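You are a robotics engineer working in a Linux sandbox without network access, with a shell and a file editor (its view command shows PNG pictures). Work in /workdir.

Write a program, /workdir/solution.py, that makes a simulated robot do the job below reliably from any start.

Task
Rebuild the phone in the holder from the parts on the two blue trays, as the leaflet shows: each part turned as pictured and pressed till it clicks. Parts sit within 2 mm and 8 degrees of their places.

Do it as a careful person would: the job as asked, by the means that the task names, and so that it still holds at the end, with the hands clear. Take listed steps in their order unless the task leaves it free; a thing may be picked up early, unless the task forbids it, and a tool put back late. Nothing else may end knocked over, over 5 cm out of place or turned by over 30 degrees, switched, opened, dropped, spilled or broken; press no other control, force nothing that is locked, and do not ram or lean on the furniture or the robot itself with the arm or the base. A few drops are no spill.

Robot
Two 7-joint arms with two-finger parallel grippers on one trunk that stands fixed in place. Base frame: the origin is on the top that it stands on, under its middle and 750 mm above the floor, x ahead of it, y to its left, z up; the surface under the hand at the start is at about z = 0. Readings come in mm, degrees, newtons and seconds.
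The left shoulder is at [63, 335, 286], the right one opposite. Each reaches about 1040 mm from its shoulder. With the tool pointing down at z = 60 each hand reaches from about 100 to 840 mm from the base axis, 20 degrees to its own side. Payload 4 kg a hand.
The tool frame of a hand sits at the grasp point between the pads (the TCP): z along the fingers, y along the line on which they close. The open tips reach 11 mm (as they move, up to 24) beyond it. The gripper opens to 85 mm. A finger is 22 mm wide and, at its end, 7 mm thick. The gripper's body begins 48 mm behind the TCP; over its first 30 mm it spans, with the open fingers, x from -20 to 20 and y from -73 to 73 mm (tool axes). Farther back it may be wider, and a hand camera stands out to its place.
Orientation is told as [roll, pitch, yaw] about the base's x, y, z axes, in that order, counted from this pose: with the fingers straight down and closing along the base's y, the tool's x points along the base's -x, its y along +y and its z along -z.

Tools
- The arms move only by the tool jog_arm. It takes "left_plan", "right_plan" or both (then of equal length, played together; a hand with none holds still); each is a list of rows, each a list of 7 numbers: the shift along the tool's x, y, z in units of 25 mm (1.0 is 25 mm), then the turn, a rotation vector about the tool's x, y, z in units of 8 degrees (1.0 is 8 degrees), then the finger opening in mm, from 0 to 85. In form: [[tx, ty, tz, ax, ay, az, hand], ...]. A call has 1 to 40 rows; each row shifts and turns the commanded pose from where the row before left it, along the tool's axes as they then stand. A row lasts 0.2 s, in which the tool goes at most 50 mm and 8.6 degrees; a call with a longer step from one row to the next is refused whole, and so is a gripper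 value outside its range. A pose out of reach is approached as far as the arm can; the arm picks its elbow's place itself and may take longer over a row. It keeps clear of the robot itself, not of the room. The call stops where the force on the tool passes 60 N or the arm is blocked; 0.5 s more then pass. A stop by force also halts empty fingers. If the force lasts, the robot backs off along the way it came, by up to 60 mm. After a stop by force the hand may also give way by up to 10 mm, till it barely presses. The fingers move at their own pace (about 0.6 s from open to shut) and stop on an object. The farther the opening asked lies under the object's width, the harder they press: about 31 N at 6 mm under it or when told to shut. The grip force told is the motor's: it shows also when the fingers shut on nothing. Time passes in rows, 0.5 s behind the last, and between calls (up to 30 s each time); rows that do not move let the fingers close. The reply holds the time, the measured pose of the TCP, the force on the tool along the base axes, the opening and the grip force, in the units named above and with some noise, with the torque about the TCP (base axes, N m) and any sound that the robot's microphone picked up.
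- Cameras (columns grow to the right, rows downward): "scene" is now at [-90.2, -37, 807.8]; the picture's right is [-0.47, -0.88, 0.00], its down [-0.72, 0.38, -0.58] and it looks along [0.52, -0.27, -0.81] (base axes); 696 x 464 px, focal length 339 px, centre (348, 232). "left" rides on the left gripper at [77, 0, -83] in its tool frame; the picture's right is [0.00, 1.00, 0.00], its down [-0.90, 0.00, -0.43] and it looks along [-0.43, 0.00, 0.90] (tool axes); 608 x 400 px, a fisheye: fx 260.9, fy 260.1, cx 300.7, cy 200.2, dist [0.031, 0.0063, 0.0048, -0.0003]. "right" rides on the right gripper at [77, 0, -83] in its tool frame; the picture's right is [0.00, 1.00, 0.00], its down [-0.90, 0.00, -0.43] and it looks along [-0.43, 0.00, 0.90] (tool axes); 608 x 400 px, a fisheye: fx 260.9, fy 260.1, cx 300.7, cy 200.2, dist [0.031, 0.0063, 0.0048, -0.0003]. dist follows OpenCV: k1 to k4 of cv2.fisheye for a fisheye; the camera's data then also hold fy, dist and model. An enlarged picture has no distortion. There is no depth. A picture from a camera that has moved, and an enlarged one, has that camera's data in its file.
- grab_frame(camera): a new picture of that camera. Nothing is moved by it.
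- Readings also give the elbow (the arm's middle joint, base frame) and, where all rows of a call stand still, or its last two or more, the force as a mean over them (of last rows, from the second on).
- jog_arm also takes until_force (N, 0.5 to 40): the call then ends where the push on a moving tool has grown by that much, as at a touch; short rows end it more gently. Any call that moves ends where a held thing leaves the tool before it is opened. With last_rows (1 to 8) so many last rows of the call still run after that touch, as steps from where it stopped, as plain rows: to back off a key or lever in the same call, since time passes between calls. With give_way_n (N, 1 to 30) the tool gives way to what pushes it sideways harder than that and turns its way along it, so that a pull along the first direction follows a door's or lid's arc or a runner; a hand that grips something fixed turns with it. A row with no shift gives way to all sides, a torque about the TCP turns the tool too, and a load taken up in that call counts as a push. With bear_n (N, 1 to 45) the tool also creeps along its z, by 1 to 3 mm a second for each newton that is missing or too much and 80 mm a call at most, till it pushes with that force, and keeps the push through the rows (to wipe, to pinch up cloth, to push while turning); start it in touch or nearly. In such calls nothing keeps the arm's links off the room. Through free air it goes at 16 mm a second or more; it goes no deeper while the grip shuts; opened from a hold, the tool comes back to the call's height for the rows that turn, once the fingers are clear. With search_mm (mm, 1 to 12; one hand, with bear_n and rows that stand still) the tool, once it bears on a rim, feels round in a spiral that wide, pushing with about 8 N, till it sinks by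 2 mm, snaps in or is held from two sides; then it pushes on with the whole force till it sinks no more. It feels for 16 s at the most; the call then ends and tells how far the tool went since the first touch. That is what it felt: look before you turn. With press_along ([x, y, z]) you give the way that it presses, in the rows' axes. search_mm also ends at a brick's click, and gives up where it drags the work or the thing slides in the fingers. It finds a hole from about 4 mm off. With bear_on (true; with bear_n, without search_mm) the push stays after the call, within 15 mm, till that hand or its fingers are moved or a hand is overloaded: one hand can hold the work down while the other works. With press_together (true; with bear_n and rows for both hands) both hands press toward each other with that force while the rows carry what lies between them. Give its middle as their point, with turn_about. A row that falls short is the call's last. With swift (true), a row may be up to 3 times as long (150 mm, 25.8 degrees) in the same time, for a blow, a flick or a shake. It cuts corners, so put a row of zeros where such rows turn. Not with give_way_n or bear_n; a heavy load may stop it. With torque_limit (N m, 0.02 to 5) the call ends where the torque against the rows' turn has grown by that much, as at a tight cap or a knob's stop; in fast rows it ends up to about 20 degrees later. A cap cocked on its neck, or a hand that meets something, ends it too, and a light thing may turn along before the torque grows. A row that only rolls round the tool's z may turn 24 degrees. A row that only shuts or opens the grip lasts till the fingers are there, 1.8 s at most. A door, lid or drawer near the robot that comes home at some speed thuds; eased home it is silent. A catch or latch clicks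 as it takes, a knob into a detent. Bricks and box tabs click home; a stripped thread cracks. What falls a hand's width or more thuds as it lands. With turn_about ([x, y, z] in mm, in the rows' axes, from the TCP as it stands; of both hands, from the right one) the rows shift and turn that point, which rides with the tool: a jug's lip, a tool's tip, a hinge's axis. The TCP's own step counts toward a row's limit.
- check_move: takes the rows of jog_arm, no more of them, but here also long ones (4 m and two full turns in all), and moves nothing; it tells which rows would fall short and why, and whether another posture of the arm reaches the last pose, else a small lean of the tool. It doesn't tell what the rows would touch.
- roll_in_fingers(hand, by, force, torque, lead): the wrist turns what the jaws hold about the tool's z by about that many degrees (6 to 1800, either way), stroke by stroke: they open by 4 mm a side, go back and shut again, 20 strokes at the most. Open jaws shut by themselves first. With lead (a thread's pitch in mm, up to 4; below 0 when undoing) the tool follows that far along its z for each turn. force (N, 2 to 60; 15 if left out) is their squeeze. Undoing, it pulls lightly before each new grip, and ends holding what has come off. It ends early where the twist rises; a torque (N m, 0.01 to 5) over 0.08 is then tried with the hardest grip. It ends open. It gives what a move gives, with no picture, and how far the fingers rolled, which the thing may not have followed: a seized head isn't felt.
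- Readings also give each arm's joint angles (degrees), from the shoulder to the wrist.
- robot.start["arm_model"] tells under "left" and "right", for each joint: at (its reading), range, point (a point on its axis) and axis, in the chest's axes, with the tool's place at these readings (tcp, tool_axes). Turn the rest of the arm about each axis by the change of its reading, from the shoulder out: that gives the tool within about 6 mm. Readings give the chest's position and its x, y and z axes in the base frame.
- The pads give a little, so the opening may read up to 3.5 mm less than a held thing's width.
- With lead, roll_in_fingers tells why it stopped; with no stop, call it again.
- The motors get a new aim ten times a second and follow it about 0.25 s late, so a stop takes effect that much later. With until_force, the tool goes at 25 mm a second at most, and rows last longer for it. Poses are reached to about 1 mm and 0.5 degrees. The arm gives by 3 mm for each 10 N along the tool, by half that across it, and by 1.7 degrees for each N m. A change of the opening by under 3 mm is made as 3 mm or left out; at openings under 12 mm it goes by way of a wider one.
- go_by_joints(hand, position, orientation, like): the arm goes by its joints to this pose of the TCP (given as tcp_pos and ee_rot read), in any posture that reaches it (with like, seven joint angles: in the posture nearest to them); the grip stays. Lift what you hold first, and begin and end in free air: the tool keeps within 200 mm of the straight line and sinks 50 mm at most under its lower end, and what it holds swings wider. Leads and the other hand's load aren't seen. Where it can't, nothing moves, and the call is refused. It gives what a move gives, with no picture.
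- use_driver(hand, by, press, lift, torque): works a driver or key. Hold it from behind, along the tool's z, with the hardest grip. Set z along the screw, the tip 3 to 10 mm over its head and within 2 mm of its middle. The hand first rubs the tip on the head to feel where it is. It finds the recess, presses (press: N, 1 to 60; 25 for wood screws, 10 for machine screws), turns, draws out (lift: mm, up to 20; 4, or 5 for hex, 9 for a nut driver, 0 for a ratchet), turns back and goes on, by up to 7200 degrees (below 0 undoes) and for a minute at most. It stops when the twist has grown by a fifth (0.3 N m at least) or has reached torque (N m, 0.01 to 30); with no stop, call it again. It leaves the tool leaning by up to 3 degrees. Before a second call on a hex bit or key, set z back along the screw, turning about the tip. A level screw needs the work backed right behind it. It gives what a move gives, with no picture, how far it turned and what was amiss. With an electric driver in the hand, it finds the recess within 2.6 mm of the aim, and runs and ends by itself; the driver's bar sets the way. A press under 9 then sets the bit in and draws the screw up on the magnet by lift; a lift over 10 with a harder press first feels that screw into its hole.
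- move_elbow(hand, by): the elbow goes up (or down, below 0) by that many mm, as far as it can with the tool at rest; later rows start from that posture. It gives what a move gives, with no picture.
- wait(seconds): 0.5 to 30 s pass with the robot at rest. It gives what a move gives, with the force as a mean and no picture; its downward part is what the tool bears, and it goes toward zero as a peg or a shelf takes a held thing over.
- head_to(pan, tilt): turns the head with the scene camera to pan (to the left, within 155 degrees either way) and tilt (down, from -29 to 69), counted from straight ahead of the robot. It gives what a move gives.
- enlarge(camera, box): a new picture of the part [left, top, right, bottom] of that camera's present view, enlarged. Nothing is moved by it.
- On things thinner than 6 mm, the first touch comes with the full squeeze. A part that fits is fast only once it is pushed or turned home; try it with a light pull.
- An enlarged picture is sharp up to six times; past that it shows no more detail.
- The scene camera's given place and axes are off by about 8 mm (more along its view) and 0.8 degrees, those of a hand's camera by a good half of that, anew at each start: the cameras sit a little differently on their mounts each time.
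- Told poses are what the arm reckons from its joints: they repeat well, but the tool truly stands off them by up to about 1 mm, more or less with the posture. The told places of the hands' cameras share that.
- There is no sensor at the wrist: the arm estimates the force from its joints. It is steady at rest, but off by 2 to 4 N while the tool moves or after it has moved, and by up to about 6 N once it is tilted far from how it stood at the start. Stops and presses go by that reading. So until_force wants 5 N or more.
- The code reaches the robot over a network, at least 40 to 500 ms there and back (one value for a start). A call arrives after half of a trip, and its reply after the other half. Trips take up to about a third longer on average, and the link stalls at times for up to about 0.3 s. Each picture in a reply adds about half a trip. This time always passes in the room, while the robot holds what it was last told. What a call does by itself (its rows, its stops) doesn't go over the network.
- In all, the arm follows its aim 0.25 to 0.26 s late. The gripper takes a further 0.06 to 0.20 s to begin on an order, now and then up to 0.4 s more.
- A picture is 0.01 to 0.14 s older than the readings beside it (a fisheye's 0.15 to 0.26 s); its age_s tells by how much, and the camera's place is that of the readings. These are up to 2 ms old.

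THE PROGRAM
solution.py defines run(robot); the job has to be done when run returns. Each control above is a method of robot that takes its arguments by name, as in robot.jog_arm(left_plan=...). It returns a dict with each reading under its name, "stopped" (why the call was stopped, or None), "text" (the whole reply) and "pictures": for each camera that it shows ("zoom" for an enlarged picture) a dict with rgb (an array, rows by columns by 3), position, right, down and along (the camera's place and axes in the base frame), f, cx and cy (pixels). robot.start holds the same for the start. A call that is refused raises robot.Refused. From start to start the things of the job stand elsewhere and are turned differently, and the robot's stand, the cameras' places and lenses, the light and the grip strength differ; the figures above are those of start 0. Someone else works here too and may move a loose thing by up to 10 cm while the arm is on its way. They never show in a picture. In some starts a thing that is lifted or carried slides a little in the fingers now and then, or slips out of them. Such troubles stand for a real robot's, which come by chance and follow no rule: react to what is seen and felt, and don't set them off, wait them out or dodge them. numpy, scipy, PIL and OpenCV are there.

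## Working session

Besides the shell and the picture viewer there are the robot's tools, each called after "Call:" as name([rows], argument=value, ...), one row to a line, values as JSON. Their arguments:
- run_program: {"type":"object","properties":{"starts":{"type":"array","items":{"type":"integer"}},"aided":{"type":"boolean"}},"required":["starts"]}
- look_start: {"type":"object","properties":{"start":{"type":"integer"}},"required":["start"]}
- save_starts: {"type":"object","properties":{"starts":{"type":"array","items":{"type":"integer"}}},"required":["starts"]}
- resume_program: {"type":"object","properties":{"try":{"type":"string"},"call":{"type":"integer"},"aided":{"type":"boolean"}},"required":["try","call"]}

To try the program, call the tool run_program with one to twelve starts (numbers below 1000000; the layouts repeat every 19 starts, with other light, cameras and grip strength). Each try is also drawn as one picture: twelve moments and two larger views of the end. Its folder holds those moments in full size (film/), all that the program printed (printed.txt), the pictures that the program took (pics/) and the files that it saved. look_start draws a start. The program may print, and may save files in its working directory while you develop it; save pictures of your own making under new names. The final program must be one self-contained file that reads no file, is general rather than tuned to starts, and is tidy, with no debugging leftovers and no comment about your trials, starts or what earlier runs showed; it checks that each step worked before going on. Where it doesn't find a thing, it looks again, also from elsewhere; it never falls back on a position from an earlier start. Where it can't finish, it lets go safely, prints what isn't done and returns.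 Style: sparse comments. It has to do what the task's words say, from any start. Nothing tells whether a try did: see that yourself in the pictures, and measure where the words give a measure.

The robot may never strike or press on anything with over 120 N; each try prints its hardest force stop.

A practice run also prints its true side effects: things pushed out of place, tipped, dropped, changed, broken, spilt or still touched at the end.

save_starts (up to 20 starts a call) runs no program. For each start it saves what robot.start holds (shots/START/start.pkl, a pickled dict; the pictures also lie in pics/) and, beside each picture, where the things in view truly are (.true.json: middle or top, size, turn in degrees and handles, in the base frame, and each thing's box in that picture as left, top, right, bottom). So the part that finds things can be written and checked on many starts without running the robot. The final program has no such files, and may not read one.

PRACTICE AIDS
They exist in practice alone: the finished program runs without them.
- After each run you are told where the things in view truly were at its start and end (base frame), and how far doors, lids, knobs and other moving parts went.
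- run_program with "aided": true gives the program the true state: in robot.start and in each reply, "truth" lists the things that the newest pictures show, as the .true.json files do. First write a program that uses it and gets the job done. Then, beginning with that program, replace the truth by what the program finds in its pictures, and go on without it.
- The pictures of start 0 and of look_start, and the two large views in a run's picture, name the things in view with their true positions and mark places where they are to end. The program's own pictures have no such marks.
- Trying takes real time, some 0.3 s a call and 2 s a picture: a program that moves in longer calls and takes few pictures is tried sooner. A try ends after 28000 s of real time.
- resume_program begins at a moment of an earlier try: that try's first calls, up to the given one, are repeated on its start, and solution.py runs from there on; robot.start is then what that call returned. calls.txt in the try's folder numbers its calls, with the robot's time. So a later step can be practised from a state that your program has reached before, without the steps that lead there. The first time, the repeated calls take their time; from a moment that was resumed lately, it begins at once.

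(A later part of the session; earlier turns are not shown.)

```bash
cd /workdir; cat src/c_vision.py
```

```text
# Seeing

class View:
    """A picture with its camera's pose: the told one, unless a better one is known."""

    def __init__(self, picture, camera=None, screens=()):
        self.rgb, self.screens = picture["rgb"], screens
        axes = square_up(np.array([picture["right"], picture["down"], picture["along"]]).T)
        self.camera = pose(picture["position"], axes) if camera is None else camera
        self.focal = np.array([picture["f"], picture.get("fy", picture["f"])])
        self.centre = np.array([picture["cx"], picture["cy"]]) - 0.5
        self.dist = picture["dist"] if picture.get("model") == "fisheye" else None
        self.size = np.array(self.rgb.shape[1::-1])
        self.tone = cv2.GaussianBlur(np.sqrt(self.rgb.astype(np.float32) + 6), (0, 0), 0.9)

    def project(self, points, camera=None):
        p = apply(inverse(self.camera if camera is None else camera), points)
        if self.dist is None:
            return p[..., :2] / np.maximum(p[..., 2:], 1) * self.focal + self.centre
        radius = np.maximum(np.linalg.norm(p[..., :2], axis=-1, keepdims=True), 1e-9)
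        angle = np.arctan2(radius, p[..., 2:])
        bent = angle * (1 + sum(k * angle ** (2 * i + 2) for i, k in enumerate(self.dist)))
        return p[..., :2] / radius * bent * self.focal + self.centre

    def inside(self, pixels, margin=1):
        return ((pixels >= margin) & (pixels <= self.size - 1 - margin)).all(-1)

    def scale(self, point):
        return self.focal[0] / max(apply(inverse(self.camera), point)[2], 1)

    @staticmethod
    def sample(image, pixels):
        pixels = pixels.astype(np.float32)
        return cv2.remap(image, pixels[..., 0], pixels[..., 1], cv2.INTER_LINEAR, borderMode=cv2.BORDER_REPLICATE)

    def grain(self, middle, size, cell):
        """On the level plane through middle: two layers for how the edges run, six for how the colours rise."""
        steps = (np.arange(size) - size // 2) * cell
        x, y = np.meshgrid(middle[0] + steps, middle[1] + steps)
        pixels = self.project(np.dstack([x, y, np.full_like(x, middle[2])]))
        blur = 0.4 * cell * self.scale(middle)
        image = self.sample(cv2.GaussianBlur(self.tone, (0, 0), blur) if blur > 0.6 else self.tone, pixels)
        gx, gy = (cv2.Sobel(image, cv2.CV_32F, *order, scale=1 / 8) for order in ((1, 0), (0, 1)))
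        energy = (gx * gx + gy * gy).sum(2)
        valid = cv2.erode(self.inside(pixels).astype(np.uint8), np.ones((5, 5)))
        gx, gy = (g * (valid / np.sqrt(energy + cv2.blur(energy, (7, 7)) + FAINT ** 2))[..., None] for g in (gx, gy))
        layers = np.dstack([(gx * gx - gy * gy).sum(2), 2 * (gx * gy).sum(2), gx, gy])
        return cv2.GaussianBlur(layers, (0, 0), 0.6).transpose(2, 0, 1)


class Shape:
    """Points round the outlines of a thing's slabs."""

    def __init__(self, slabs, spacing=0.8, colours=()):
        self.slabs = np.array(slabs, float)
        rows = []
        for index, (x, y, w, h, corner, low, high, fillet) in enumerate(self.slabs):
            core = np.array([w / 2 - corner, h / 2 - corner])
            for quarter, signs in enumerate(((1, 1), (-1, 1), (-1, -1), (1, -1))):
                normal = np.round([np.cos(quarter * np.pi / 2), np.sin(quarter * np.pi / 2)])
                half = core[1 - quarter % 2] - (0 if corner else 0.3)
                count = int(round(2 * half / spacing)) if half > 0.4 else 0
                for along in (np.arange(count) + 0.5) / max(count, 1) * 2 * half - half:
                    point = normal * [w / 2, h / 2] + along * normal[::-1]
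                    rows.append([x + point[0], y + point[1], *normal, low, high, fillet, index])
                count = int(round(corner * np.pi / 2 / spacing))
                for angle in (quarter + (np.arange(count) + 0.5) / max(count, 1)) * np.pi / 2:
                    normal = np.array([np.cos(angle), np.sin(angle)])
                    point = core * signs + corner * normal
                    rows.append([x + point[0], y + point[1], *normal, low, high, fillet, index])
        rows = np.array(rows)
        self.xy, self.normal, self.low, self.high, self.fillet = rows[:, :2], rows[:, 2:4], *rows[:, 4:7].T
        self.slab = rows[:, 7].astype(int)
        self.radius = np.linalg.norm(self.xy, axis=1).max()
        self.contrast = np.zeros((len(rows), 3))
        if colours:
            tones = np.sqrt(np.array([(np.nan,) * 3] + [PALETTE[colour] for colour in colours]) + 6)
            outside, inside = (((self.distance(self.xy + way * self.normal) < 0) * np.arange(1, len(tones))).max(1)
                               for way in (0.2, -0.2))
            step = np.nan_to_num(tones[outside] - tones[inside])
            self.contrast = step / (np.linalg.norm(step, axis=1, keepdims=True) + 1e-6)

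    def silhouette(self, eye):
        """Far sides show their rounded upper edge, near sides their lower one."""
        outward = ((eye[:2] - self.xy) * self.normal).sum(1)
        upward = eye[2] - self.high
        length = np.hypot(outward, upward)
        far = outward < 0
        inset = np.where(far, self.fillet * (1 - upward / length), 0)
        z = np.where(far, self.high - self.fillet * (1 + outward / length), self.low)
        return np.c_[self.xy - inset[:, None] * self.normal, z]

    def template(self, axes, eye, top, size, cell):
        """The outlines as View.grain would show them, turned by axes about the point top."""
        flatten = np.c_[np.eye(2), -eye[:2] / eye[2]] @ axes
        column, row = np.rint(flatten @ (self.silhouette(eye @ axes + top) - top).T / cell).astype(int) % size
        x, y = flatten[:, :2] @ (self.normal[:, ::-1] * [-1, 1]).T
        layers = [*np.array([y * y - x * x, -2 * x * y]) / (np.hypot(x, y) + 1e-6)]
        if self.contrast.any():
            layers += [*1.5 * self.contrast.T * y, *-1.5 * self.contrast.T * x]
        template = [np.bincount(row * size + column, layer / len(x), size * size) for layer in layers]
        return np.array(template, np.float32).reshape(-1, size, size)

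    def distance(self, points):
        """From each point to each slab, seen from above."""
        middle, half, corner = self.slabs[:, :2], self.slabs[:, 2:4] / 2, self.slabs[:, 4]
        beyond = np.abs(points[:, None, :2] - middle) - half + corner[:, None]
        return np.linalg.norm(beyond.clip(0), axis=2) + beyond.max(2).clip(None, 0) - corner

    def height(self, points, margin):
        """The top of the highest slab within margin of each point."""
        return np.where(self.distance(points) < margin, self.slabs[:, 6], -np.inf).max(1)

    def hides(self, points, eye, grow=0.0, own=None):
        """Which points lie behind one of the solid slabs; own names the slab that each point is on."""
        hidden = np.zeros(len(points), bool)
        for index, (x, y, w, h, corner, low, high, fillet) in enumerate(self.slabs):
            if high - low > 0.3:
                half = np.array([w, h]) / 2 + grow - 0.2 * corner
                ends = np.array([[*([x, y] - half), low], [*([x, y] + half), high + grow - 0.3 * fillet]])
                with np.errstate(divide="ignore", invalid="ignore"):
                    hits = (ends[:, None] - points) / (eye - points)
                behind = hits.min(0).max(1).clip(1e-3) < hits.max(0).min(1)
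                hidden |= behind if own is None else behind & (own != index)
        return hidden


class Edges:
    """The brightness and colour steps across a shape's outlines in one view."""

    def __init__(self, view, shape, place, reach, screens=()):
        eye = view.camera[:3, 3]
        own_eye = apply(inverse(place), eye)
        points = shape.silhouette(own_eye)
        seen = ~shape.hides(points, own_eye, -0.05, shape.slab)
        for screen, screen_place, grow in (*view.screens, *screens):
            back = inverse(screen_place)
            seen &= ~screen.hides(apply(back @ place, points), apply(back, eye), grow)
        pixels = view.project(apply(place, points))
        seen &= view.inside(pixels, 4)
        self.view, self.points, self.pixels, self.slab = view, points[seen], pixels[seen], shape.slab[seen]
        self.scale = view.scale(place[:3, 3])
        self.count = int(seen.sum())
        if not self.count:
            return
        tangent = np.c_[-shape.normal[seen, 1], shape.normal[seen, 0], np.zeros(self.count)]
        along = view.project(apply(place, self.points + 0.1 * tangent)) - self.pixels
        along /= np.linalg.norm(along, axis=1, keepdims=True)
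        self.across = along[:, ::-1] * [-1, 1]
        self.span = int(reach * self.scale) + 3
        steps = np.arange(-self.span - 1, self.span + 2)
        grid = self.pixels[:, None] + steps[:, None] * self.across[:, None]
        side = max(1.0, 0.2 * self.scale)
        profile = sum(view.sample(view.tone, grid + k * side * along[:, None]) for k in (-1, 0, 1)) / 3
        step, contrast = (profile[:, 2:] - profile[:, :-2]) / 2, shape.contrast[seen, None]
        self.step = np.where(contrast.any(2), (step * contrast).sum(2).clip(0), np.linalg.norm(step, axis=2))

    def shift(self, place, camera=None):
        """How far each point moves across its outline, in pixels."""
        return ((self.view.project(apply(place, self.points), camera) - self.pixels) * self.across).sum(1)

    def slope(self, place):
        here = self.shift(place)
        return np.array([self.shift(nudged(place, 0.01 * unit)) - here for unit in np.eye(6)]).T / 0.01

    def nearest(self, expected, window):
        """The best step near each expected offset, and how clear it is."""
        step = self.step
        offsets = np.arange(1, step.shape[1] - 1) - self.span
        peak = (step[:, 1:-1] >= step[:, :-2]) & (step[:, 1:-1] > step[:, 2:])
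        closeness = np.exp(-0.5 * ((offsets - expected[:, None]) / window) ** 2)
        best = np.argmax(peak * np.sqrt(step[:, 1:-1]) * closeness, axis=1)
        rows = np.arange(self.count)
        a, b, c = step[rows, best], step[rows, best + 1], step[rows, best + 2]
        found = offsets[best] + np.clip((a - c) / np.minimum(2 * (a - 2 * b + c), -1e-6), -0.5, 0.5)
        return found, peak[rows, best] * b ** 2 / (b ** 2 + FAINT ** 2)


@dataclass
class Sighting:
    place: np.ndarray
    share: float
    count: int


def share(sighting):
    return sighting.share


def vote(edge_sets, shape, place, reach, swing):
    """The shift and turn in the thing's own plane that puts most of its outline on steps."""
    cell = max(0.2, 1.2 / max(e.scale for e in edge_sets), reach / 12)
    shifts = np.arange(-int(reach / cell), int(reach / cell) + 1) * cell
    angle = np.degrees(cell / shape.radius)
    yaws = np.arange(-int(swing / angle), int(swing / angle) + 1) * angle
    grid = np.stack(np.meshgrid(shifts, shifts, yaws), -1).reshape(-1, 3)
    score = np.zeros(len(grid))
    for e in edge_sets:
        some = slice(None, None, 1 + e.count // 300)
        strength = e.step[some] / (e.step[some] + 2 * FAINT)
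        strength = cv2.GaussianBlur(strength, (0, 1), max(0.5, 0.4 * cell * e.scale))
        strength -= 0.7 * cv2.GaussianBlur(strength, (0, 1), max(3, 2 * cell * e.scale))
        index = np.rint(grid @ e.slope(place)[some][:, [0, 1, 5]].T).astype(int) + e.span
        score += strength[np.arange(len(strength)), index.clip(0, 2 * e.span)].sum(1) * some.step
    x, y, yaw = grid[np.argmax(score)]
    return nudged(place, [x, y, 0, 0, 0, yaw])


def fit(views, shape, guess, doubt, reach=0.0, swing=0.0, screens=(), windows=(0.5, 0.3, 0.2)):
    """Refines a pose. doubt is the spread allowed round the guess along and about each of its axes."""
    def edges(at, width):
        return [e for e in (Edges(v, shape, at, width, screens) for v in views) if e.count]

    place = guess
    while reach > 0.4:
        sets = edges(place, 1.5 * reach + np.radians(swing) * shape.radius)
        if sets:
            place = vote(sets, shape, place, reach, swing)
        reach, swing = (reach / 4, swing / 3) if reach > 2 else (0, 0)
    for window in windows:
        sets = edges(place, 2 * window)
        if not sets:
            return Sighting(place, 0.0, 0)
        for _ in range(4):
            matrix = np.diag(1 / np.square(doubt))
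            pull = -matrix @ difference(guess, place)
            agreement = []
            for e in sets:
                width = max(window * e.scale, 5 * window)
                here = e.shift(place)
                found, clear = e.nearest(here, width)
                miss = found - here
                agreement.append(clear * np.clip(1 - (miss / (1.5 * width)) ** 2, 0, 1) ** 2)
                slope = e.slope(place)
                weight = agreement[-1] / (EDGE_NOISE * max(e.scale, 5)) ** 2
                matrix += slope.T * weight @ slope
                pull += slope.T @ (weight * miss)
            place = nudged(place, np.linalg.solve(matrix, pull))
    agreement = np.concatenate(agreement)
    return Sighting(place, float(agreement.mean()), len(agreement))


def candidates(views, shape, middle, reach, attitudes, count=1, depth=0.0, cell=None):
    """Poses within reach of middle where the edges run as the shape's do. Two views tell the height as well."""
    cell = cell or float(np.clip(shape.radius / 18, 0.8 / views[0].scale(middle), 2))
    top = np.array([0, 0, np.median(shape.high)])
    margin, cells = int(shape.radius / cell) + 3, int(reach / cell)
    size = next_fast_len(2 * (margin + cells) + 1, real=True)
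    inner = slice(size // 2 - cells, size // 2 + cells + 1)
    spectra = [rfft2(view.grain(middle + top, size, cell)) for view in views]
    eyes = [view.camera[:3, 3] - middle - top for view in views]
    parallax = eyes[0][:2] / eyes[0][2] - eyes[-1][:2] / eyes[-1][2]
    rises = np.linspace(-depth, depth, 41)
    shifts = np.rint(np.outer(rises, parallax) / cell).astype(int)
    span = np.abs(shifts).max()
    line = np.zeros((2 * span + 1, 2 * span + 1), np.uint8)
    line[span + shifts[:, 1], span + shifts[:, 0]] = 1

    def scores(axes):
        templates = (rfft2(shape.template(axes, eye, top, size, cell)).conj() for eye in eyes)
        return [irfft2((t * spectrum[:len(t)]).sum(0), (size, size)) for t, spectrum in zip(templates, spectra)]

    best = np.full((2 * cells + 1,) * 2, -1.0, np.float32)
    best_turn = np.zeros(best.shape, int)
    for index, axes in enumerate(attitudes):
        maps = scores(axes)
        score = (maps[0] + cv2.dilate(maps[-1], line))[inner, inner] / 2
        best_turn[score > best] = index
        best = np.maximum(best, score)
    found = []
    for _ in range(count):
        row, column = np.unravel_index(np.argmax(best), best.shape)
        axes = attitudes[best_turn[row, column]]
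        along = (shifts + [column, row] + inner.start).clip(0, size - 1)
        rise = rises[np.argmax(scores(axes)[-1][along[:, 1], along[:, 0]])]
        spot = np.r_[(np.array([column, row]) - cells) * cell, 0]
        spot += (eyes[0] - spot) * rise / eyes[0][2]
        found.append((float(best[row, column]), pose(middle + top + spot - axes @ top, axes)))
        cv2.circle(best, (int(column), int(row)), margin // 3, -1, -1)
    return found


def turns(yaws, steepest=0.0, step=1.0):
    """Each of the yaws at each tilt up to the steepest."""
    steps = np.arange(-int(steepest / step), int(steepest / step) + 1) * step
    tilts = [turn([x, y, 0]) for x in steps for y in steps if np.hypot(x, y) <= steepest]
    return [tilt @ turn([0, 0, yaw]) for tilt in tilts for yaw in yaws]


def recognise(views, part, spot, reach):
    """Where the part may be, however it leans, with the best fit first."""
    shape = part.shape
    steepest = min(46, np.degrees(np.arctan(14 / part.size.min())) + 9)
    rough = turns(np.arange(0, part.period or 1, 7.5), steepest, 11 if steepest < 33 else 15)
    slight = turns((-4, -2, 0, 2, 4) if part.period else [0], 12, 4)

    def fitted(guess):
        return fit(views, shape, guess, part.doubt(3, 3, 3, 8, 8, 5), windows=(1, 0.7, 0.5, 0.3, 0.2))

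    found = []
    for _, place in candidates(views, shape, spot, reach, rough, 5, 15, max(0.9, shape.radius / 16)):
        near = [place[:3, :3] @ nudge for nudge in slight]
        _, place = candidates(views, shape, place[:3, 3], 3 + shape.radius / 13, near, 1, 5, max(0.4, shape.radius / 36))[0]
        found.append(fitted(place))
    found.sort(key=share, reverse=True)
    top, angle = pose((0, 0, part.top)), min(9, 250 / shape.radius)
    for size in (1, 0.5):
        steps = np.vstack([np.eye(6)[2:5], -np.eye(6)[2:5]]) * size * [0, 0, 3, angle, angle, 0]
        guesses = [levelled(found[0].place @ top), *(nudged(found[0].place @ top, step) for step in steps)]
        found[0] = max(found[0], *(fitted(guess @ inverse(top)) for guess in guesses), key=share)
    return found
```

```bash
cd /workdir; cat src/d_arm.py
```

```text
# Moving

DOWN = np.diag([-1.0, 1.0, -1.0])
PAD = 11.0
ROOM = 118.0
MAST = np.linspace([-20, 0, 0], [-50, 0, 800], 16)
SPARE = np.array([8, 8, 8, 1.2, 8, 8, 8])
LANDING = np.diag(np.repeat([0.3, 0.15], 3) ** 2)


class Trouble(Exception):
    """A step went wrong and may be tried again."""


class Lost(Exception):
    """The job can't go on."""


def tip_length(opening):
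    """The fingertips swing on an arc, so their reach beyond the TCP changes with the opening."""
    return np.sqrt(57.5 ** 2 - (opening / 2 - 5.5) ** 2) - 33.1


def tool_at(tips, opening):
    return tips @ pose((0, 0, -tip_length(opening)))


def backed(tool, height):
    """The tool moved up by that much, but not across its fingers."""
    up = np.array([0, 0, 1]) - tool[2, 1] * tool[:3, 1]
    return pose(up / up[2] * height) @ tool


class Chain:
    """An arm's kinematics, from the robot's own model."""

    def __init__(self, start, side):
        model = start["arm_model"][side]
        chest = pose(start["chest position"], square_up(np.array(start["chest axes"]).T))
        self.at = np.array(model["at"])
        self.limits = np.array(model["range"]).T
        self.points = apply(chest, model["point"])
        self.axes = np.array(model["axis"]) @ chest[:3, :3].T
        self.axes /= np.linalg.norm(self.axes, axis=1, keepdims=True)
        self.tool = chest @ pose(model["tcp"], square_up(np.array(model["tool_axes"]).T))
        self.shoulder = self.points[1]

    def forward(self, joints):
        carried, points, axes = np.eye(4), [], []
        for point, axis, change in zip(self.points, self.axes, joints - self.at):
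            points.append(apply(carried, point))
            axes.append(carried[:3, :3] @ axis)
            spin = turn(axis * change)
            carried = carried @ pose(point - spin @ point, spin)
        return carried @ self.tool, np.array(points), np.array(axes)

    def follow(self, joints, target, free=np.ones(7), rounds=3):
        """The nearest joint angles for the target, or None."""
        for _ in range(rounds + 1):
            tool, points, axes = self.forward(joints)
            spin = cv2.Rodrigues(target[:3, :3] @ tool[:3, :3].T)[0].ravel()
            miss = np.r_[(target[:3, 3] - tool[:3, 3]) / 300, spin]
            if np.abs(miss).max() < 2e-3:
                return joints
            jacobian = np.c_[np.cross(axes, tool[:3, 3] - points) / 300, axes].T * free
            step = np.degrees(jacobian.T @ np.linalg.solve(jacobian @ jacobian.T + 1e-5 * np.eye(6), miss))
            joints = joints + step * min(1, 30 / np.abs(step).max())
        return None

    def posture(self, target):
        """Joint angles with the elbow straight up, or None."""
        joints = np.array([0.0, 35, 0, 100, 0, 45, 0])
        wrist, elbow = apply(target, [0, 0, -300]) - self.shoulder, self.forward(joints)[1][3] - self.shoulder
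        joints[0] = wrapped(bearing(wrist) - bearing(elbow)) * self.axes[0, 2]
        joints[6] = difference(self.forward(joints)[0], target)[5]
        joints = self.follow(joints, target, np.array([1, 1, 0, 1, 1, 1, 1]), 20)
        return None if joints is None else wrapped(joints)

    def allows(self, joints):
        return joints is not None and (joints > self.limits[0] + 8).all() and (joints < self.limits[1] - SPARE).all()

    def skeleton(self, joints):
        tool, points, _ = self.forward(joints)
        corners = [points[1] * [1, 1, 0], points[1], points[3], points[5], apply(tool, [0, 0, -60])]
        return np.vstack([np.linspace(a, b, 8) for a, b in zip(corners, corners[1:])] + [apply(tool, [55, 0, -90])])

    def staging(self, place):
        """A pose well above this one, where the arm is free to turn."""
        x, y, _ = place[:3, 3] - self.shoulder
        radius = np.hypot(x, y)
        xy = self.shoulder[:2] + np.array([x, y]) * np.clip(radius, 250, 640) / radius
        return pose((*xy, max(place[2, 3], 170)), place[:3, :3])

    def between(self, a, b, step=45, swing=8):
        """Poses along the way from a to b, bent round the shoulder."""
        ends = [p[:3, 3] - self.shoulder for p in (a, b)]
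        first, last = (np.array([np.hypot(*end[:2]), bearing(end), end[2]]) for end in ends)
        spin = difference(a, b)[3:]
        length = np.linalg.norm((last - first) * [1, np.radians(max(first[0], last[0])), 1])
        count = max(1, int(np.ceil(max(length / step, np.linalg.norm(spin) / swing))))
        poses = []
        for t in np.arange(1, count + 1) / count:
            radius, angle, height = first + t * (last - first)
            poses.append(pose(self.shoulder + turn([0, 0, angle]) @ [radius, 0, height], a[:3, :3] @ turn(t * spin)))
        return poses


class Arm:
    def __init__(self, robot, side):
        self.robot, self.side = robot, side
        self.outward = 1 if side == "left" else -1
        self.chain = Chain(robot.start, side)
        self.reply = robot.start
        self.opening = 85.0
        self.lookout = self.rest = self.tcp
        self.start_afresh()
        self.neighbour, self.front = None, np.inf
        self.levels = []
        self.clicked = False
        self.whole = View(robot.grab_frame(camera=side)["pictures"][side])
        self.mount = inverse(self.tcp) @ self.whole.camera

    def reading(self, name):
        return np.array(self.reply[f"{self.side}_{name}"], float)

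    @property
    def tcp(self):
        axes = Rotation.from_euler("xyz", self.reading("ee_rot"), degrees=True).as_matrix()
        return pose(self.reading("tcp_pos"), axes @ DOWN)

    @property
    def tips(self):
        return self.tcp @ pose((0, 0, tip_length(self.width)))

    @property
    def width(self):
        return float(self.reading("gripper_width"))

    @property
    def gripping(self):
        return self.opening > 0 and self.reading("gripper_force") > 5

    def reaches(self, targets, joints=None):
        """Whether the arm gets through the targets, clear of the other arm and with its elbow over the work."""
        here, joints = (self.aim, self.reading("joint angles")) if joints is None else (targets[0], joints)
        lane = max(self.outward * self.chain.shoulder[1], self.outward * self.rest[1, 3]) + 15
        for target in targets:
            if np.linalg.norm(difference(here, target)[3:]) > 135:
                return False
            for step in self.chain.between(here, target, 70, 15):
                joints = self.chain.follow(joints, step)
                if not self.chain.allows(joints):
                    return False
                skeleton = self.chain.skeleton(joints)
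                x, y, z = skeleton.T
                if ((self.outward * y[:20]).max() > lane or cdist(skeleton, self.neighbour).min() < ROOM
                        or ((x - 0.4 * z > self.front) & (z < 330)).any()):
                    return False
            here = target
        return True

    def start_afresh(self):
        """Rows count from the robot's commanded pose, which isn't told: sent is its estimate, spread the doubt."""
        self.aim = self.sent = self.tcp
        self.spread = LANDING

    def play(self, poses, **options):
        """Runs through the poses, one a row, and tells why it stopped, if it did."""
        for first in range(0, len(poses), 40):
            path = [self.sent] + poses[first:first + 40]
            rows = [[*map(float, difference(a, b) / np.repeat([25, 8], 3)), float(self.opening)]
                    for a, b in zip(path, path[1:])]
            self.reply = self.robot.jog_arm(**{f"{self.side}_plan": rows}, **options)
            back = inverse(path[-1]) @ self.sent
            carry = np.kron(np.eye(2), back[:3, :3])
            carry[:3, 3:] = np.radians(np.cross(back[:3, 3], back[:3, :3].T).T)
            self.spread = carry @ self.spread @ carry.T + LANDING / 30
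            self.aim = self.sent = path[-1]
            self.clicked |= any(word in self.reply["text"] for word in ("snap", "click"))
            if self.reply["stopped"]:
                return self.reply["stopped"]
        return None

    def go(self, *targets, step=45, swing=8):
        poses = [self.aim]
        for target in targets:
            poses += self.chain.between(poses[-1], target, step, swing)
        stopped = self.play(poses[1:] + poses[-1:])
        if stopped:
            self.start_afresh()
            raise Trouble(f"the {self.side} arm was stopped ({stopped})")
        miss = difference(self.sent, self.tcp)
        if np.linalg.norm(miss[:3]) > 6:
            raise Trouble(f"the {self.side} arm fell short of its aim")
        gain = self.spread @ np.linalg.inv(self.spread + LANDING)
        self.sent = nudged(self.sent, gain @ np.clip(miss, -1.5, 1.5))
        self.spread = self.spread - gain @ self.spread

    def settle(self, target, leeway, tries=12):
        """Each move ends a little off, so hop back until the readings are within leeway, in the tool's axes."""
        self.go(target)
        for attempt in range(tries):
            if (np.abs(difference(target, self.tcp)[:3]) <= np.array(leeway) * (1 + attempt / tries)).all():
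                return
            self.go(raised(target, 2.5), target)

    def swing_to(self, target):
        turned = Rotation.from_matrix(target[:3, :3] @ DOWN).as_euler("xyz", degrees=True)
        self.reply = self.robot.go_by_joints(hand=self.side, position=target[:3, 3].tolist(),
                                             orientation=turned.tolist(), like=self.chain.posture(target).tolist())
        self.start_afresh()
        if self.reply["stopped"]:
            raise Trouble(f"the {self.side} arm was stopped ({self.reply['stopped']})")

    def travel(self, targets):
        """Goes to the first target, changing posture on the way if the later ones need that."""
        high = [self.chain.staging(targets[0])] if self.aim[2, 3] > 150 else []
        if self.reaches(high + targets):
            return self.go(*high, targets[0])
        self.go(self.chain.staging(self.aim))
        self.swing_to(self.chain.staging(targets[0]))
        self.go(targets[0])

    def retire(self, place):
        if np.linalg.norm(self.aim[:3, 3] - place[:3, 3]) > 10:
            if self.aim[2, 3] < 150:
                self.go(at_height(self.aim, max(self.aim[2, 3], 70)), self.chain.staging(self.aim))
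            if self.reaches([place]):
                return self.go(place)
            self.swing_to(place)

    def grip(self, opening):
        self.opening = float(np.clip(opening, 0, 85))
        self.play([self.sent] * 2)

    def lower(self, depth, force, briskly=0.0):
        """Goes down until the push has grown by force; tells whether it did."""
        top = self.aim
        drops = np.r_[np.arange(briskly, 0, -4)[::-1], np.arange(max(briskly, 0) + 1, depth + 1)]
        stopped = self.play([backed(top, -drop) for drop in drops], until_force=force)
        if stopped:
            self.aim = self.sent = backed(top, self.tcp[2, 3] - top[2, 3])
        return bool(stopped)

    def look(self, point, reach):
        """An enlarged picture of all within reach of point."""
        whole, camera = self.whole, self.tcp @ self.mount
        middle = whole.project(point, camera)
        half = np.clip(whole.focal[0] * np.arctan(reach / np.linalg.norm(point - camera[:3, 3])), 50, 195)
        middle = np.clip(middle, half, whole.size - half)
        box = np.rint(np.r_[middle - half, middle + half]).astype(int).tolist()
        screen = Shape(fingers(self.width), 30), self.tips @ pose(axes=DOWN), 0.8
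        return View(self.robot.enlarge(camera=self.side, box=box)["pictures"]["zoom"], camera, [screen])

    def calibrate(self):
        """Finds how the camera sits on its mount from where it sees the open fingers."""
        self.grip(85)
        pads, frame = Shape(PADS, 0.5), pose((0, 0, tip_length(85)), np.roll(np.eye(3), 1, axis=0))
        view = self.look((self.tcp @ frame)[:3, 3], 68)
        view.camera, view.screens = inverse(frame) @ self.mount, ()
        guesses = [candidates([view], pads, np.array([0, 0, z]), 25, [np.eye(3)], cell=0.5)[0]
                   for z in np.arange(-15, 15, 0.75)]
        guesses.sort(key=lambda guess: -guess[0])
        seen = max((fit([view], pads, place, [5, 5, 5, 0.4, 0.4, 0.4], 1) for _, place in guesses[:4]), key=share)
        if seen.share > 0.72:
            self.mount = frame @ inverse(seen.place) @ view.camera
        return seen.share > 0.72
```

```bash
cd /workdir; sed -n 1,330p src/e_job.py
```

```text
# The job

CARRY = 31.0
NEAR = 40.0
BLUNT = 2.1
LEANS = (0, *(way * lean for lean in (2, 4, 6, 9, 12, 15, 18, 21, 25, 32) for way in (1, -1)))
SLANTS = (0, *(way * lean for lean in (10, 20, 28, 38) for way in (1, -1)))


def underside(half, gap=0.0):
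    """The hand's lowest points, counted from the middle of its tips, as the fingers shut by gap to half."""
    edge = [(x, 0) for x in np.linspace(BLUNT - PAD, PAD - BLUNT, 7)] + [(-PAD, -1.3), (PAD, -1.3)]
    tips = [(x, y, z) for x, z in edge for y in np.linspace(half + 1, half + gap + 7.2, 4)]
    rest = [*product((-6.5, 0, 6.5), (half + 13, half + gap + 19), [-6]), *product((-15, 15), [half + 27], [-34]),
            *product((-20, 20), [half + 32], [-65]), (100, 25, -80)]
    points = np.array([*tips, *rest])
    return np.vstack([points, points * [1, -1, 1]])


@dataclass
class Grasp:
    part: Part
    axis: int
    shift: float
    flip: int
    lean: float
    roll: float = 0.0
    direct: bool = True     # whether the part goes straight to its seat

    def __post_init__(self):
        """A leaning hand grips with the low corners of its pads."""
        part, across = self.part, np.eye(3)[1 - self.axis]
        self.width = part.size[self.axis]
        self.gap = 3.5 if self.direct else 2.5
        self.opening = self.width + 2 * self.gap
        self.axes = turn([0, 0, 90 - 90 * self.axis + self.flip]) @ DOWN @ turn([0, self.lean, 0])
        depth = part.rim - part.bite if self.direct else 4.5 + self.width / 2 * abs(np.sin(np.radians(self.roll)))
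        self.tips = (pose(self.shift * across + [0, 0, part.rim], turn(self.roll * across))
                     @ pose((0, 0, -depth), self.axes) @ pose((np.clip(self.lean / 20, -1, 1) * (PAD - 3), 0, 0)))
        self.kind = self.axis, round(self.shift / 10), round(self.lean / 14)

    def on(self, place, opening=None):
        return tool_at(place @ self.tips, self.width if opening is None else opening)

    def over(self, place):
        """From here the camera sees the place past the fingers."""
        return self.on(at_height(place, max(place[2, 3], FOOT) + 43))

    def pressing(self, place, height=0.0):
        """The shut fingers' lowest edge on the part's button."""
        edge = np.clip(self.lean / 3, -1, 1) * (PAD - 2)
        return tool_at(levelled(place) @ pose((*self.part.button, height), self.axes) @ pose((edge, 0, 0)), 0)

    def underside(self, place):
        return apply(place @ self.tips, underside(self.width / 2, self.gap))

    def overlap(self, place, lift):
        """How far the part's sides get in between the flat of the pads, if the hand stays that much too high."""
        part = self.part
        edges = np.full((2, 41, 3), part.rim)
        edges[..., self.axis] = [[-self.width / 2], [self.width / 2]]
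        edges[..., 1 - self.axis] = np.linspace(-1, 1, 41) * max(part.size[1 - self.axis] / 2 - part.corner, 0)
        x, _, z = apply(inverse(backed(place @ self.tips, lift)) @ place, edges).T
        return np.minimum(-z - BLUNT, PAD - np.abs(x)).max(0).min()


class Bench:
    """What is known of where things are."""

    def __init__(self):
        self.todo, self.done = parts_in_order(), []
        self.trays = [Tray(width, [part for part in self.todo if part.home[0] == index])
                      for index, width in enumerate((190, 250))]
        self.phone = None
        self.holder = Shape([PLATE, *TABS, *CLAMPS], 1.5, ["silver"] * 3 + ["black"] * 2)
        self.frame, self.relief = Shape(FRAME), Shape(RELIEF, 30)

    def tick_off(self):
        self.done.append(self.todo.pop(0))
        seated = [s for part in self.done for s in part.slabs_at(*part.seat)]
        self.frame, self.relief = Shape(FRAME + seated), Shape(RELIEF + seated, 30)

    def seat(self, part):
        return self.phone @ pose(part.seat)

    def tray(self, part):
        return self.trays[part.home[0]]

    def at_home(self, part):
        return self.tray(part).holds(part)

    def at_seat(self, part):
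        off = difference(self.seat(part), turned_like(part.place, self.seat(part), part.period))
        return (np.linalg.norm(off[:2]) < 4 and off[2] < 6 and tilt_of(part.place) < 15
                and abs(np.radians(off[5])) * part.shape.radius < 2.5)

    def ground(self, points, part, margin):
        """The height of what lies under each point, leaving out the part."""
        things = [(self.relief, levelled(self.phone, 0)), *[(tray.shape, tray.place) for tray in self.trays],
                  *[(other.shape, other.place) for other in self.todo if other is not part]]
        heights = np.zeros(len(points))
        for shape, place in things:
            local = apply(inverse(levelled(place)), points)
            if np.linalg.norm(local[:, :2], axis=1).min() < shape.radius + 5:
                heights = np.maximum(heights, place[2, 3] + shape.height(local, margin))
        return heights

    def room(self, points, part, margin):
        """How far the points can sink."""
        return (points[:, 2] - self.ground(points, part, margin)).min()

    def overlap(self, grasp, place, margin):
        return grasp.overlap(place, max(0, -self.room(grasp.underside(place), grasp.part, margin)))

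    def rest(self, part, place):
        """The pose as it stands on what is under it."""
        if tilt_of(place) < 2 + np.degrees(0.5 / part.shape.radius):
            place = levelled(place)
        if np.linalg.norm((self.tray(part).home(part) - place)[:3, 3]) < 4:
            return at_height(place, FOOT)
        drop = min((self.room(apply(place, part.sole), part, margin) for margin in (-1.5, 0, 1.5)), key=abs)
        return raised(place, -drop) if abs(drop) < 2.5 else place

    def is_other(self, part, place):
        """Whether a part that is known to be there has been taken for this one."""
        others = [(other, self.seat(other)) for other in self.done]
        others += [(other, other.place) for other in self.todo if other is not part]
        return any((np.abs(difference(at, place)[:2]) < other.size / 2).all() and place[2, 3] < at[2, 3] + other.top - 2
                   and other.size.min() > 0.6 * part.size.min() for other, at in others)

    def ways_out(self, part):
        """Slides to where the part lies flat and the fingers have room, the shortest first."""
        grasps = [Grasp(part, *grip, 0, lean, direct=False) for grip in part.grips for lean in (28, -28)]
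        sole = apply(part.place, part.sole)
        limit = np.maximum(sole[:, 2] + 1.2, self.ground(sole, part, 0.5))
        found = []
        for angle in range(0, 360, 15):
            for shift in np.outer(range(4, 130, 4), turn([0, 0, angle])[0]):
                goal = pose(shift) @ levelled(part.place)
                if (self.ground(sole + shift, part, -0.7) > limit).any() or abs(goal[0, 3] - self.phone[0, 3]) > 135:
                    break
                under = self.ground(apply(goal, part.sole), part, 2)
                goal = at_height(goal, under.max())
                if np.ptp(under) < 1 and any(self.overlap(grasp, goal, 4) > 0.4 for grasp in grasps):
                    found.append(shift)
                    break
        return sorted(found, key=np.linalg.norm)


class Job:
    def __init__(self, robot, bench):
        self.robot, self.bench = robot, bench
        self.arms = [Arm(robot, "left"), Arm(robot, "right")]
        self.arm = self.grasp = None

    # Getting ready

    def prepare(self):
        holder = self.spot_holder()
        self.spread(holder)
        for arm in self.arms:
            for shift in (0, 40, 80):
                arm.go(pose((shift, 0, 0)) @ arm.lookout)
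                if arm.calibrate():
                    break
            else:
                raise Trouble(f"the {arm.side} camera doesn't see its fingers")
        self.find_phone(holder)
        self.find_trays()

    def spot_holder(self):
        shape, view = self.bench.holder, View(self.robot.start["pictures"]["scene"])
        for pan in (0, -35, 35, None):
            score, place = candidates([view], shape, np.array([300.0, 0, 0]), 550, turns(range(0, 180, 5)))[0]
            if score > 0.5 or pan is None:
                return place
            self.robot.head_to(pan=pan, tilt=60)
            view = View(self.robot.grab_frame(camera="scene")["pictures"]["scene"])

    def spread(self, holder):
        """Puts the hands to rest on both sides of the work, where their cameras overlook it."""
        for arm, other, aside in zip(self.arms, self.arms[::-1], (500, -330)):
            arm.lookout = pose((325, holder[1, 3] + aside, 330), turn([0, 0, 180]) @ DOWN)
            arm.rest, arm.front = pose((170, 0, 70)) @ arm.lookout, holder[0, 3] + 95
            other.neighbour = np.vstack([arm.chain.skeleton(arm.chain.posture(arm.rest)), MAST])
            arm.swing_to(arm.lookout)

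    def find_phone(self, holder):
        for arm in self.arms[::-1]:
            view = arm.look(holder[:3, 3] + [0, 0, FLOOR], 120)
            _, place = candidates([view], self.bench.holder, holder[:3, 3], 45, turns(range(0, 180, 3)))[0]
            seen = max((fit([view], self.bench.frame, place @ pose(yaw=flip), [5, 5, 2, 0.3, 0.3, 3], 3, 3)
                        for flip in (0, 180)), key=share)
            if seen.share > 0.5:
                self.bench.phone = levelled(seen.place)
                return
        raise Trouble("the phone's frame isn't in the holder")

    def find_trays(self):
        """Overlooks both sides of the holder; gives the pictures with their middles."""
        phone, overviews = self.bench.phone, []
        for arm in self.arms:
            arm.retire(arm.lookout)
        for arm in self.arms:
            middle = levelled(phone, 0)[:3, 3] + [-20, 200 * arm.outward, 0]
            overviews.append((arm.look(middle, 230), middle))
        for tray in self.bench.trays:
            shape = tray.laden()
            yaws = yaw_of(phone if tray.place is None else tray.place) + np.arange(-44, 45, 2)
            _, place, view = max(((*candidates([view], shape, middle, 150, turns(yaws))[0], view)
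                                  for view, middle in overviews), key=lambda found: found[0])
            seen = fit([view], shape, place, [5, 5, 1, 0.3, 0.3, 3], 3, 2)
            if seen.share > 0.5:
                tray.move(seen.place)
            elif tray.place is None:
                raise Trouble("a blue tray isn't to be seen")
        return overviews

    # Finding a part

    def watch_phone(self, views, part, place):
        """Finds the phone as this posture of the arm has it: along the line of sight by eye, in height by touch."""
        bench, screens = self.bench, [(part.shape, place, 1.0)]
        level = np.mean(self.arm.levels or bench.phone[2, 3])
        seen = fit(views, bench.frame, levelled(bench.phone, level), [3, 3, 0.01, 0.01, 0.01, 1], 3.5, 0.5, screens)
        seen = fit(views, bench.frame, seen.place, [3, 3, 3, 0.4, 0.4, 1], screens=screens)
        if seen.share < 0.35 or seen.count < 500 * len(views):
            return False
        seat = on_level(seen.place @ pose(part.seat), views[0].camera[:3, 3], level + part.seat[2])
        bench.phone = levelled(seat) @ inverse(pose(part.seat))
        return True

    def locate(self, part):
        """Looks at the part's pedestal or seat, if it should be there; tells whether it is."""
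        bench, seated = self.bench, self.bench.at_seat(part)
        if not (self.plan_press(part) if seated else bench.at_home(part) and self.plan_fetch(part)):
            return False
        view = self.arm.look(apply(part.place, [0, 0, part.top]), max(55, part.shape.radius + 25))
        _, place = candidates([view], part.shape, part.place[:3, 3], 9, turns(np.arange(0, part.period or 1, 5)))[0]
        seen = fit([view], part.shape, place, part.doubt(5, 5, 1.5, 0.5, 0.5, 5), 2.5, 4)
        seen.place = turned_like(seen.place, part.place, part.period)
        if seated:
            self.watch_phone([view], part, part.place)
            screens = [(bench.frame, bench.phone, -0.1)]
            seen = max((fit([view], part.shape, guess, part.doubt(2, 2, 1, 4, 4, 3), 1, 0, screens)
                        for guess in (seen.place, raised(bench.seat(part), PROUD))), key=share)
        if seen.share < 0.5:
            return False
        level = bench.seat(part)[2, 3] + 1.2 * PROUD if seated else FOOT
        part.place = levelled(on_level(seen.place, view.camera[:3, 3], level))
        return bench.at_seat(part) if seated else bench.at_home(part)

    def inspect(self, part, spot):
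        """Looks for the part round the spot from two sides; tells whether it is there."""
        bench, spot = self.bench, np.r_[spot[:2], 12]
        options = []
        for arm, yaw, lean in product(self.arms, range(0, 360, 30), (0, 12, -12, 24, -24)):
            axes = turn([0, 0, yaw]) @ DOWN @ turn([0, lean, 0])
            way = [tool_at(pose(spot, axes) @ pose((-25, aside, -60)), 85) for aside in (-40, 40)]
            options.append((self.effort(arm, way[0]), arm, way))
        for _, arm, way in sorted(options, key=lambda option: option[0]):
            if self.engage(arm, way, 85):
                break
        else:
            return False
        views = [arm.look(spot, NEAR + part.shape.radius)]
        arm.go(way[1])
        views.append(arm.look(spot, NEAR + part.shape.radius))
        for seen in recognise(views, part, spot, NEAR):
            if seen.share > 0.55 and not bench.is_other(part, seen.place):
                self.watch_surroundings(views, part, seen.place)
                home = bench.tray(part).home(part)
                part.place = turned_like(bench.rest(part, seen.place), home, part.period)
                if bench.at_seat(part):
                    part.place = turned_like(part.place, bench.phone, part.period)
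                return True
        return False

    def watch_surroundings(self, views, part, place):
        """Brings the trays and the phone up to date, as far as the views show them."""
        for tray in self.bench.trays:
            seen = fit(views, tray.laden(), tray.place, [2, 2, 1, 0.2, 0.2, 0.5], 3.5, 0, [(part.shape, place, 1.0)])
            if seen.share > 0.5 and seen.count > 100:
                tray.move(seen.place)
        self.watch_phone(views, part, place)

    def spots(self, part):
        """Where to look for a part that has gone astray, the likeliest places first."""
        bench, last = self.bench, part.place[:3, 3]
        if not bench.at_home(part):
            yield last
        overviews = self.find_trays()
        yield bench.tray(part).home(part)[:3, 3]
        hints = [found for view, middle in overviews for found in candidates(
            [view], part.shape, middle + [0, 0, TRAY], 210, turns(np.arange(0, part.period or 1, 6)), 8)]
        hints.sort(key=lambda hint: np.linalg.norm(hint[1][:3, 3] - last) / 1500 - hint[0])
        yield from [place[:3, 3] for _, place in hints if not bench.is_other(part, place)][:4]
        for radius, count in ((60, 6), (115, 12)):
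            yield from (last + radius * turn([0, 0, angle])[0] for angle in range(0, 360, 360 // count))

    def search(self, part):
        if not any(self.inspect(part, spot) for spot in self.spots(part)):
            raise Lost(f"the {part.name} isn't to be found")

    # Choosing a hand and a grasp

    def effort(self, arm, tool):
        return tilt_of(tool) + 4 * (arm is not self.arm) + abs(wrapped(yaw_of(tool) - yaw_of(arm.aim))) / 90

    def engage(self, arm, way, opening):
        """Brings the hand to the first pose of the way, if the arm can go all of it."""
        start = arm.chain.staging(way[0])
        posture = arm.chain.posture(start)
        if not arm.chain.allows(posture) or not arm.reaches([start] + way, posture):
            return False
        for other in self.arms:
            if other is not arm:
                other.retire(other.rest)
        self.arm = arm
        if np.linalg.norm(np.delete(difference(arm.aim, way[0]), 2)) > 25 and arm.aim[2, 3] < way[0][2, 3]:
            arm.go(at_height(arm.aim, way[0][2, 3]))
        arm.opening = min(85.0, opening)
        arm.travel(way)
        return True

    def nominal(self, part, place):
        """The grasps that have room in the phone, each with what speaks against it."""
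        return [(4 * rank + abs(lean) / 2, Grasp(part, *grip, flip, lean), place)
                for (rank, grip), flip, lean in product(enumerate(part.grips), (0, 180), LEANS)]
```

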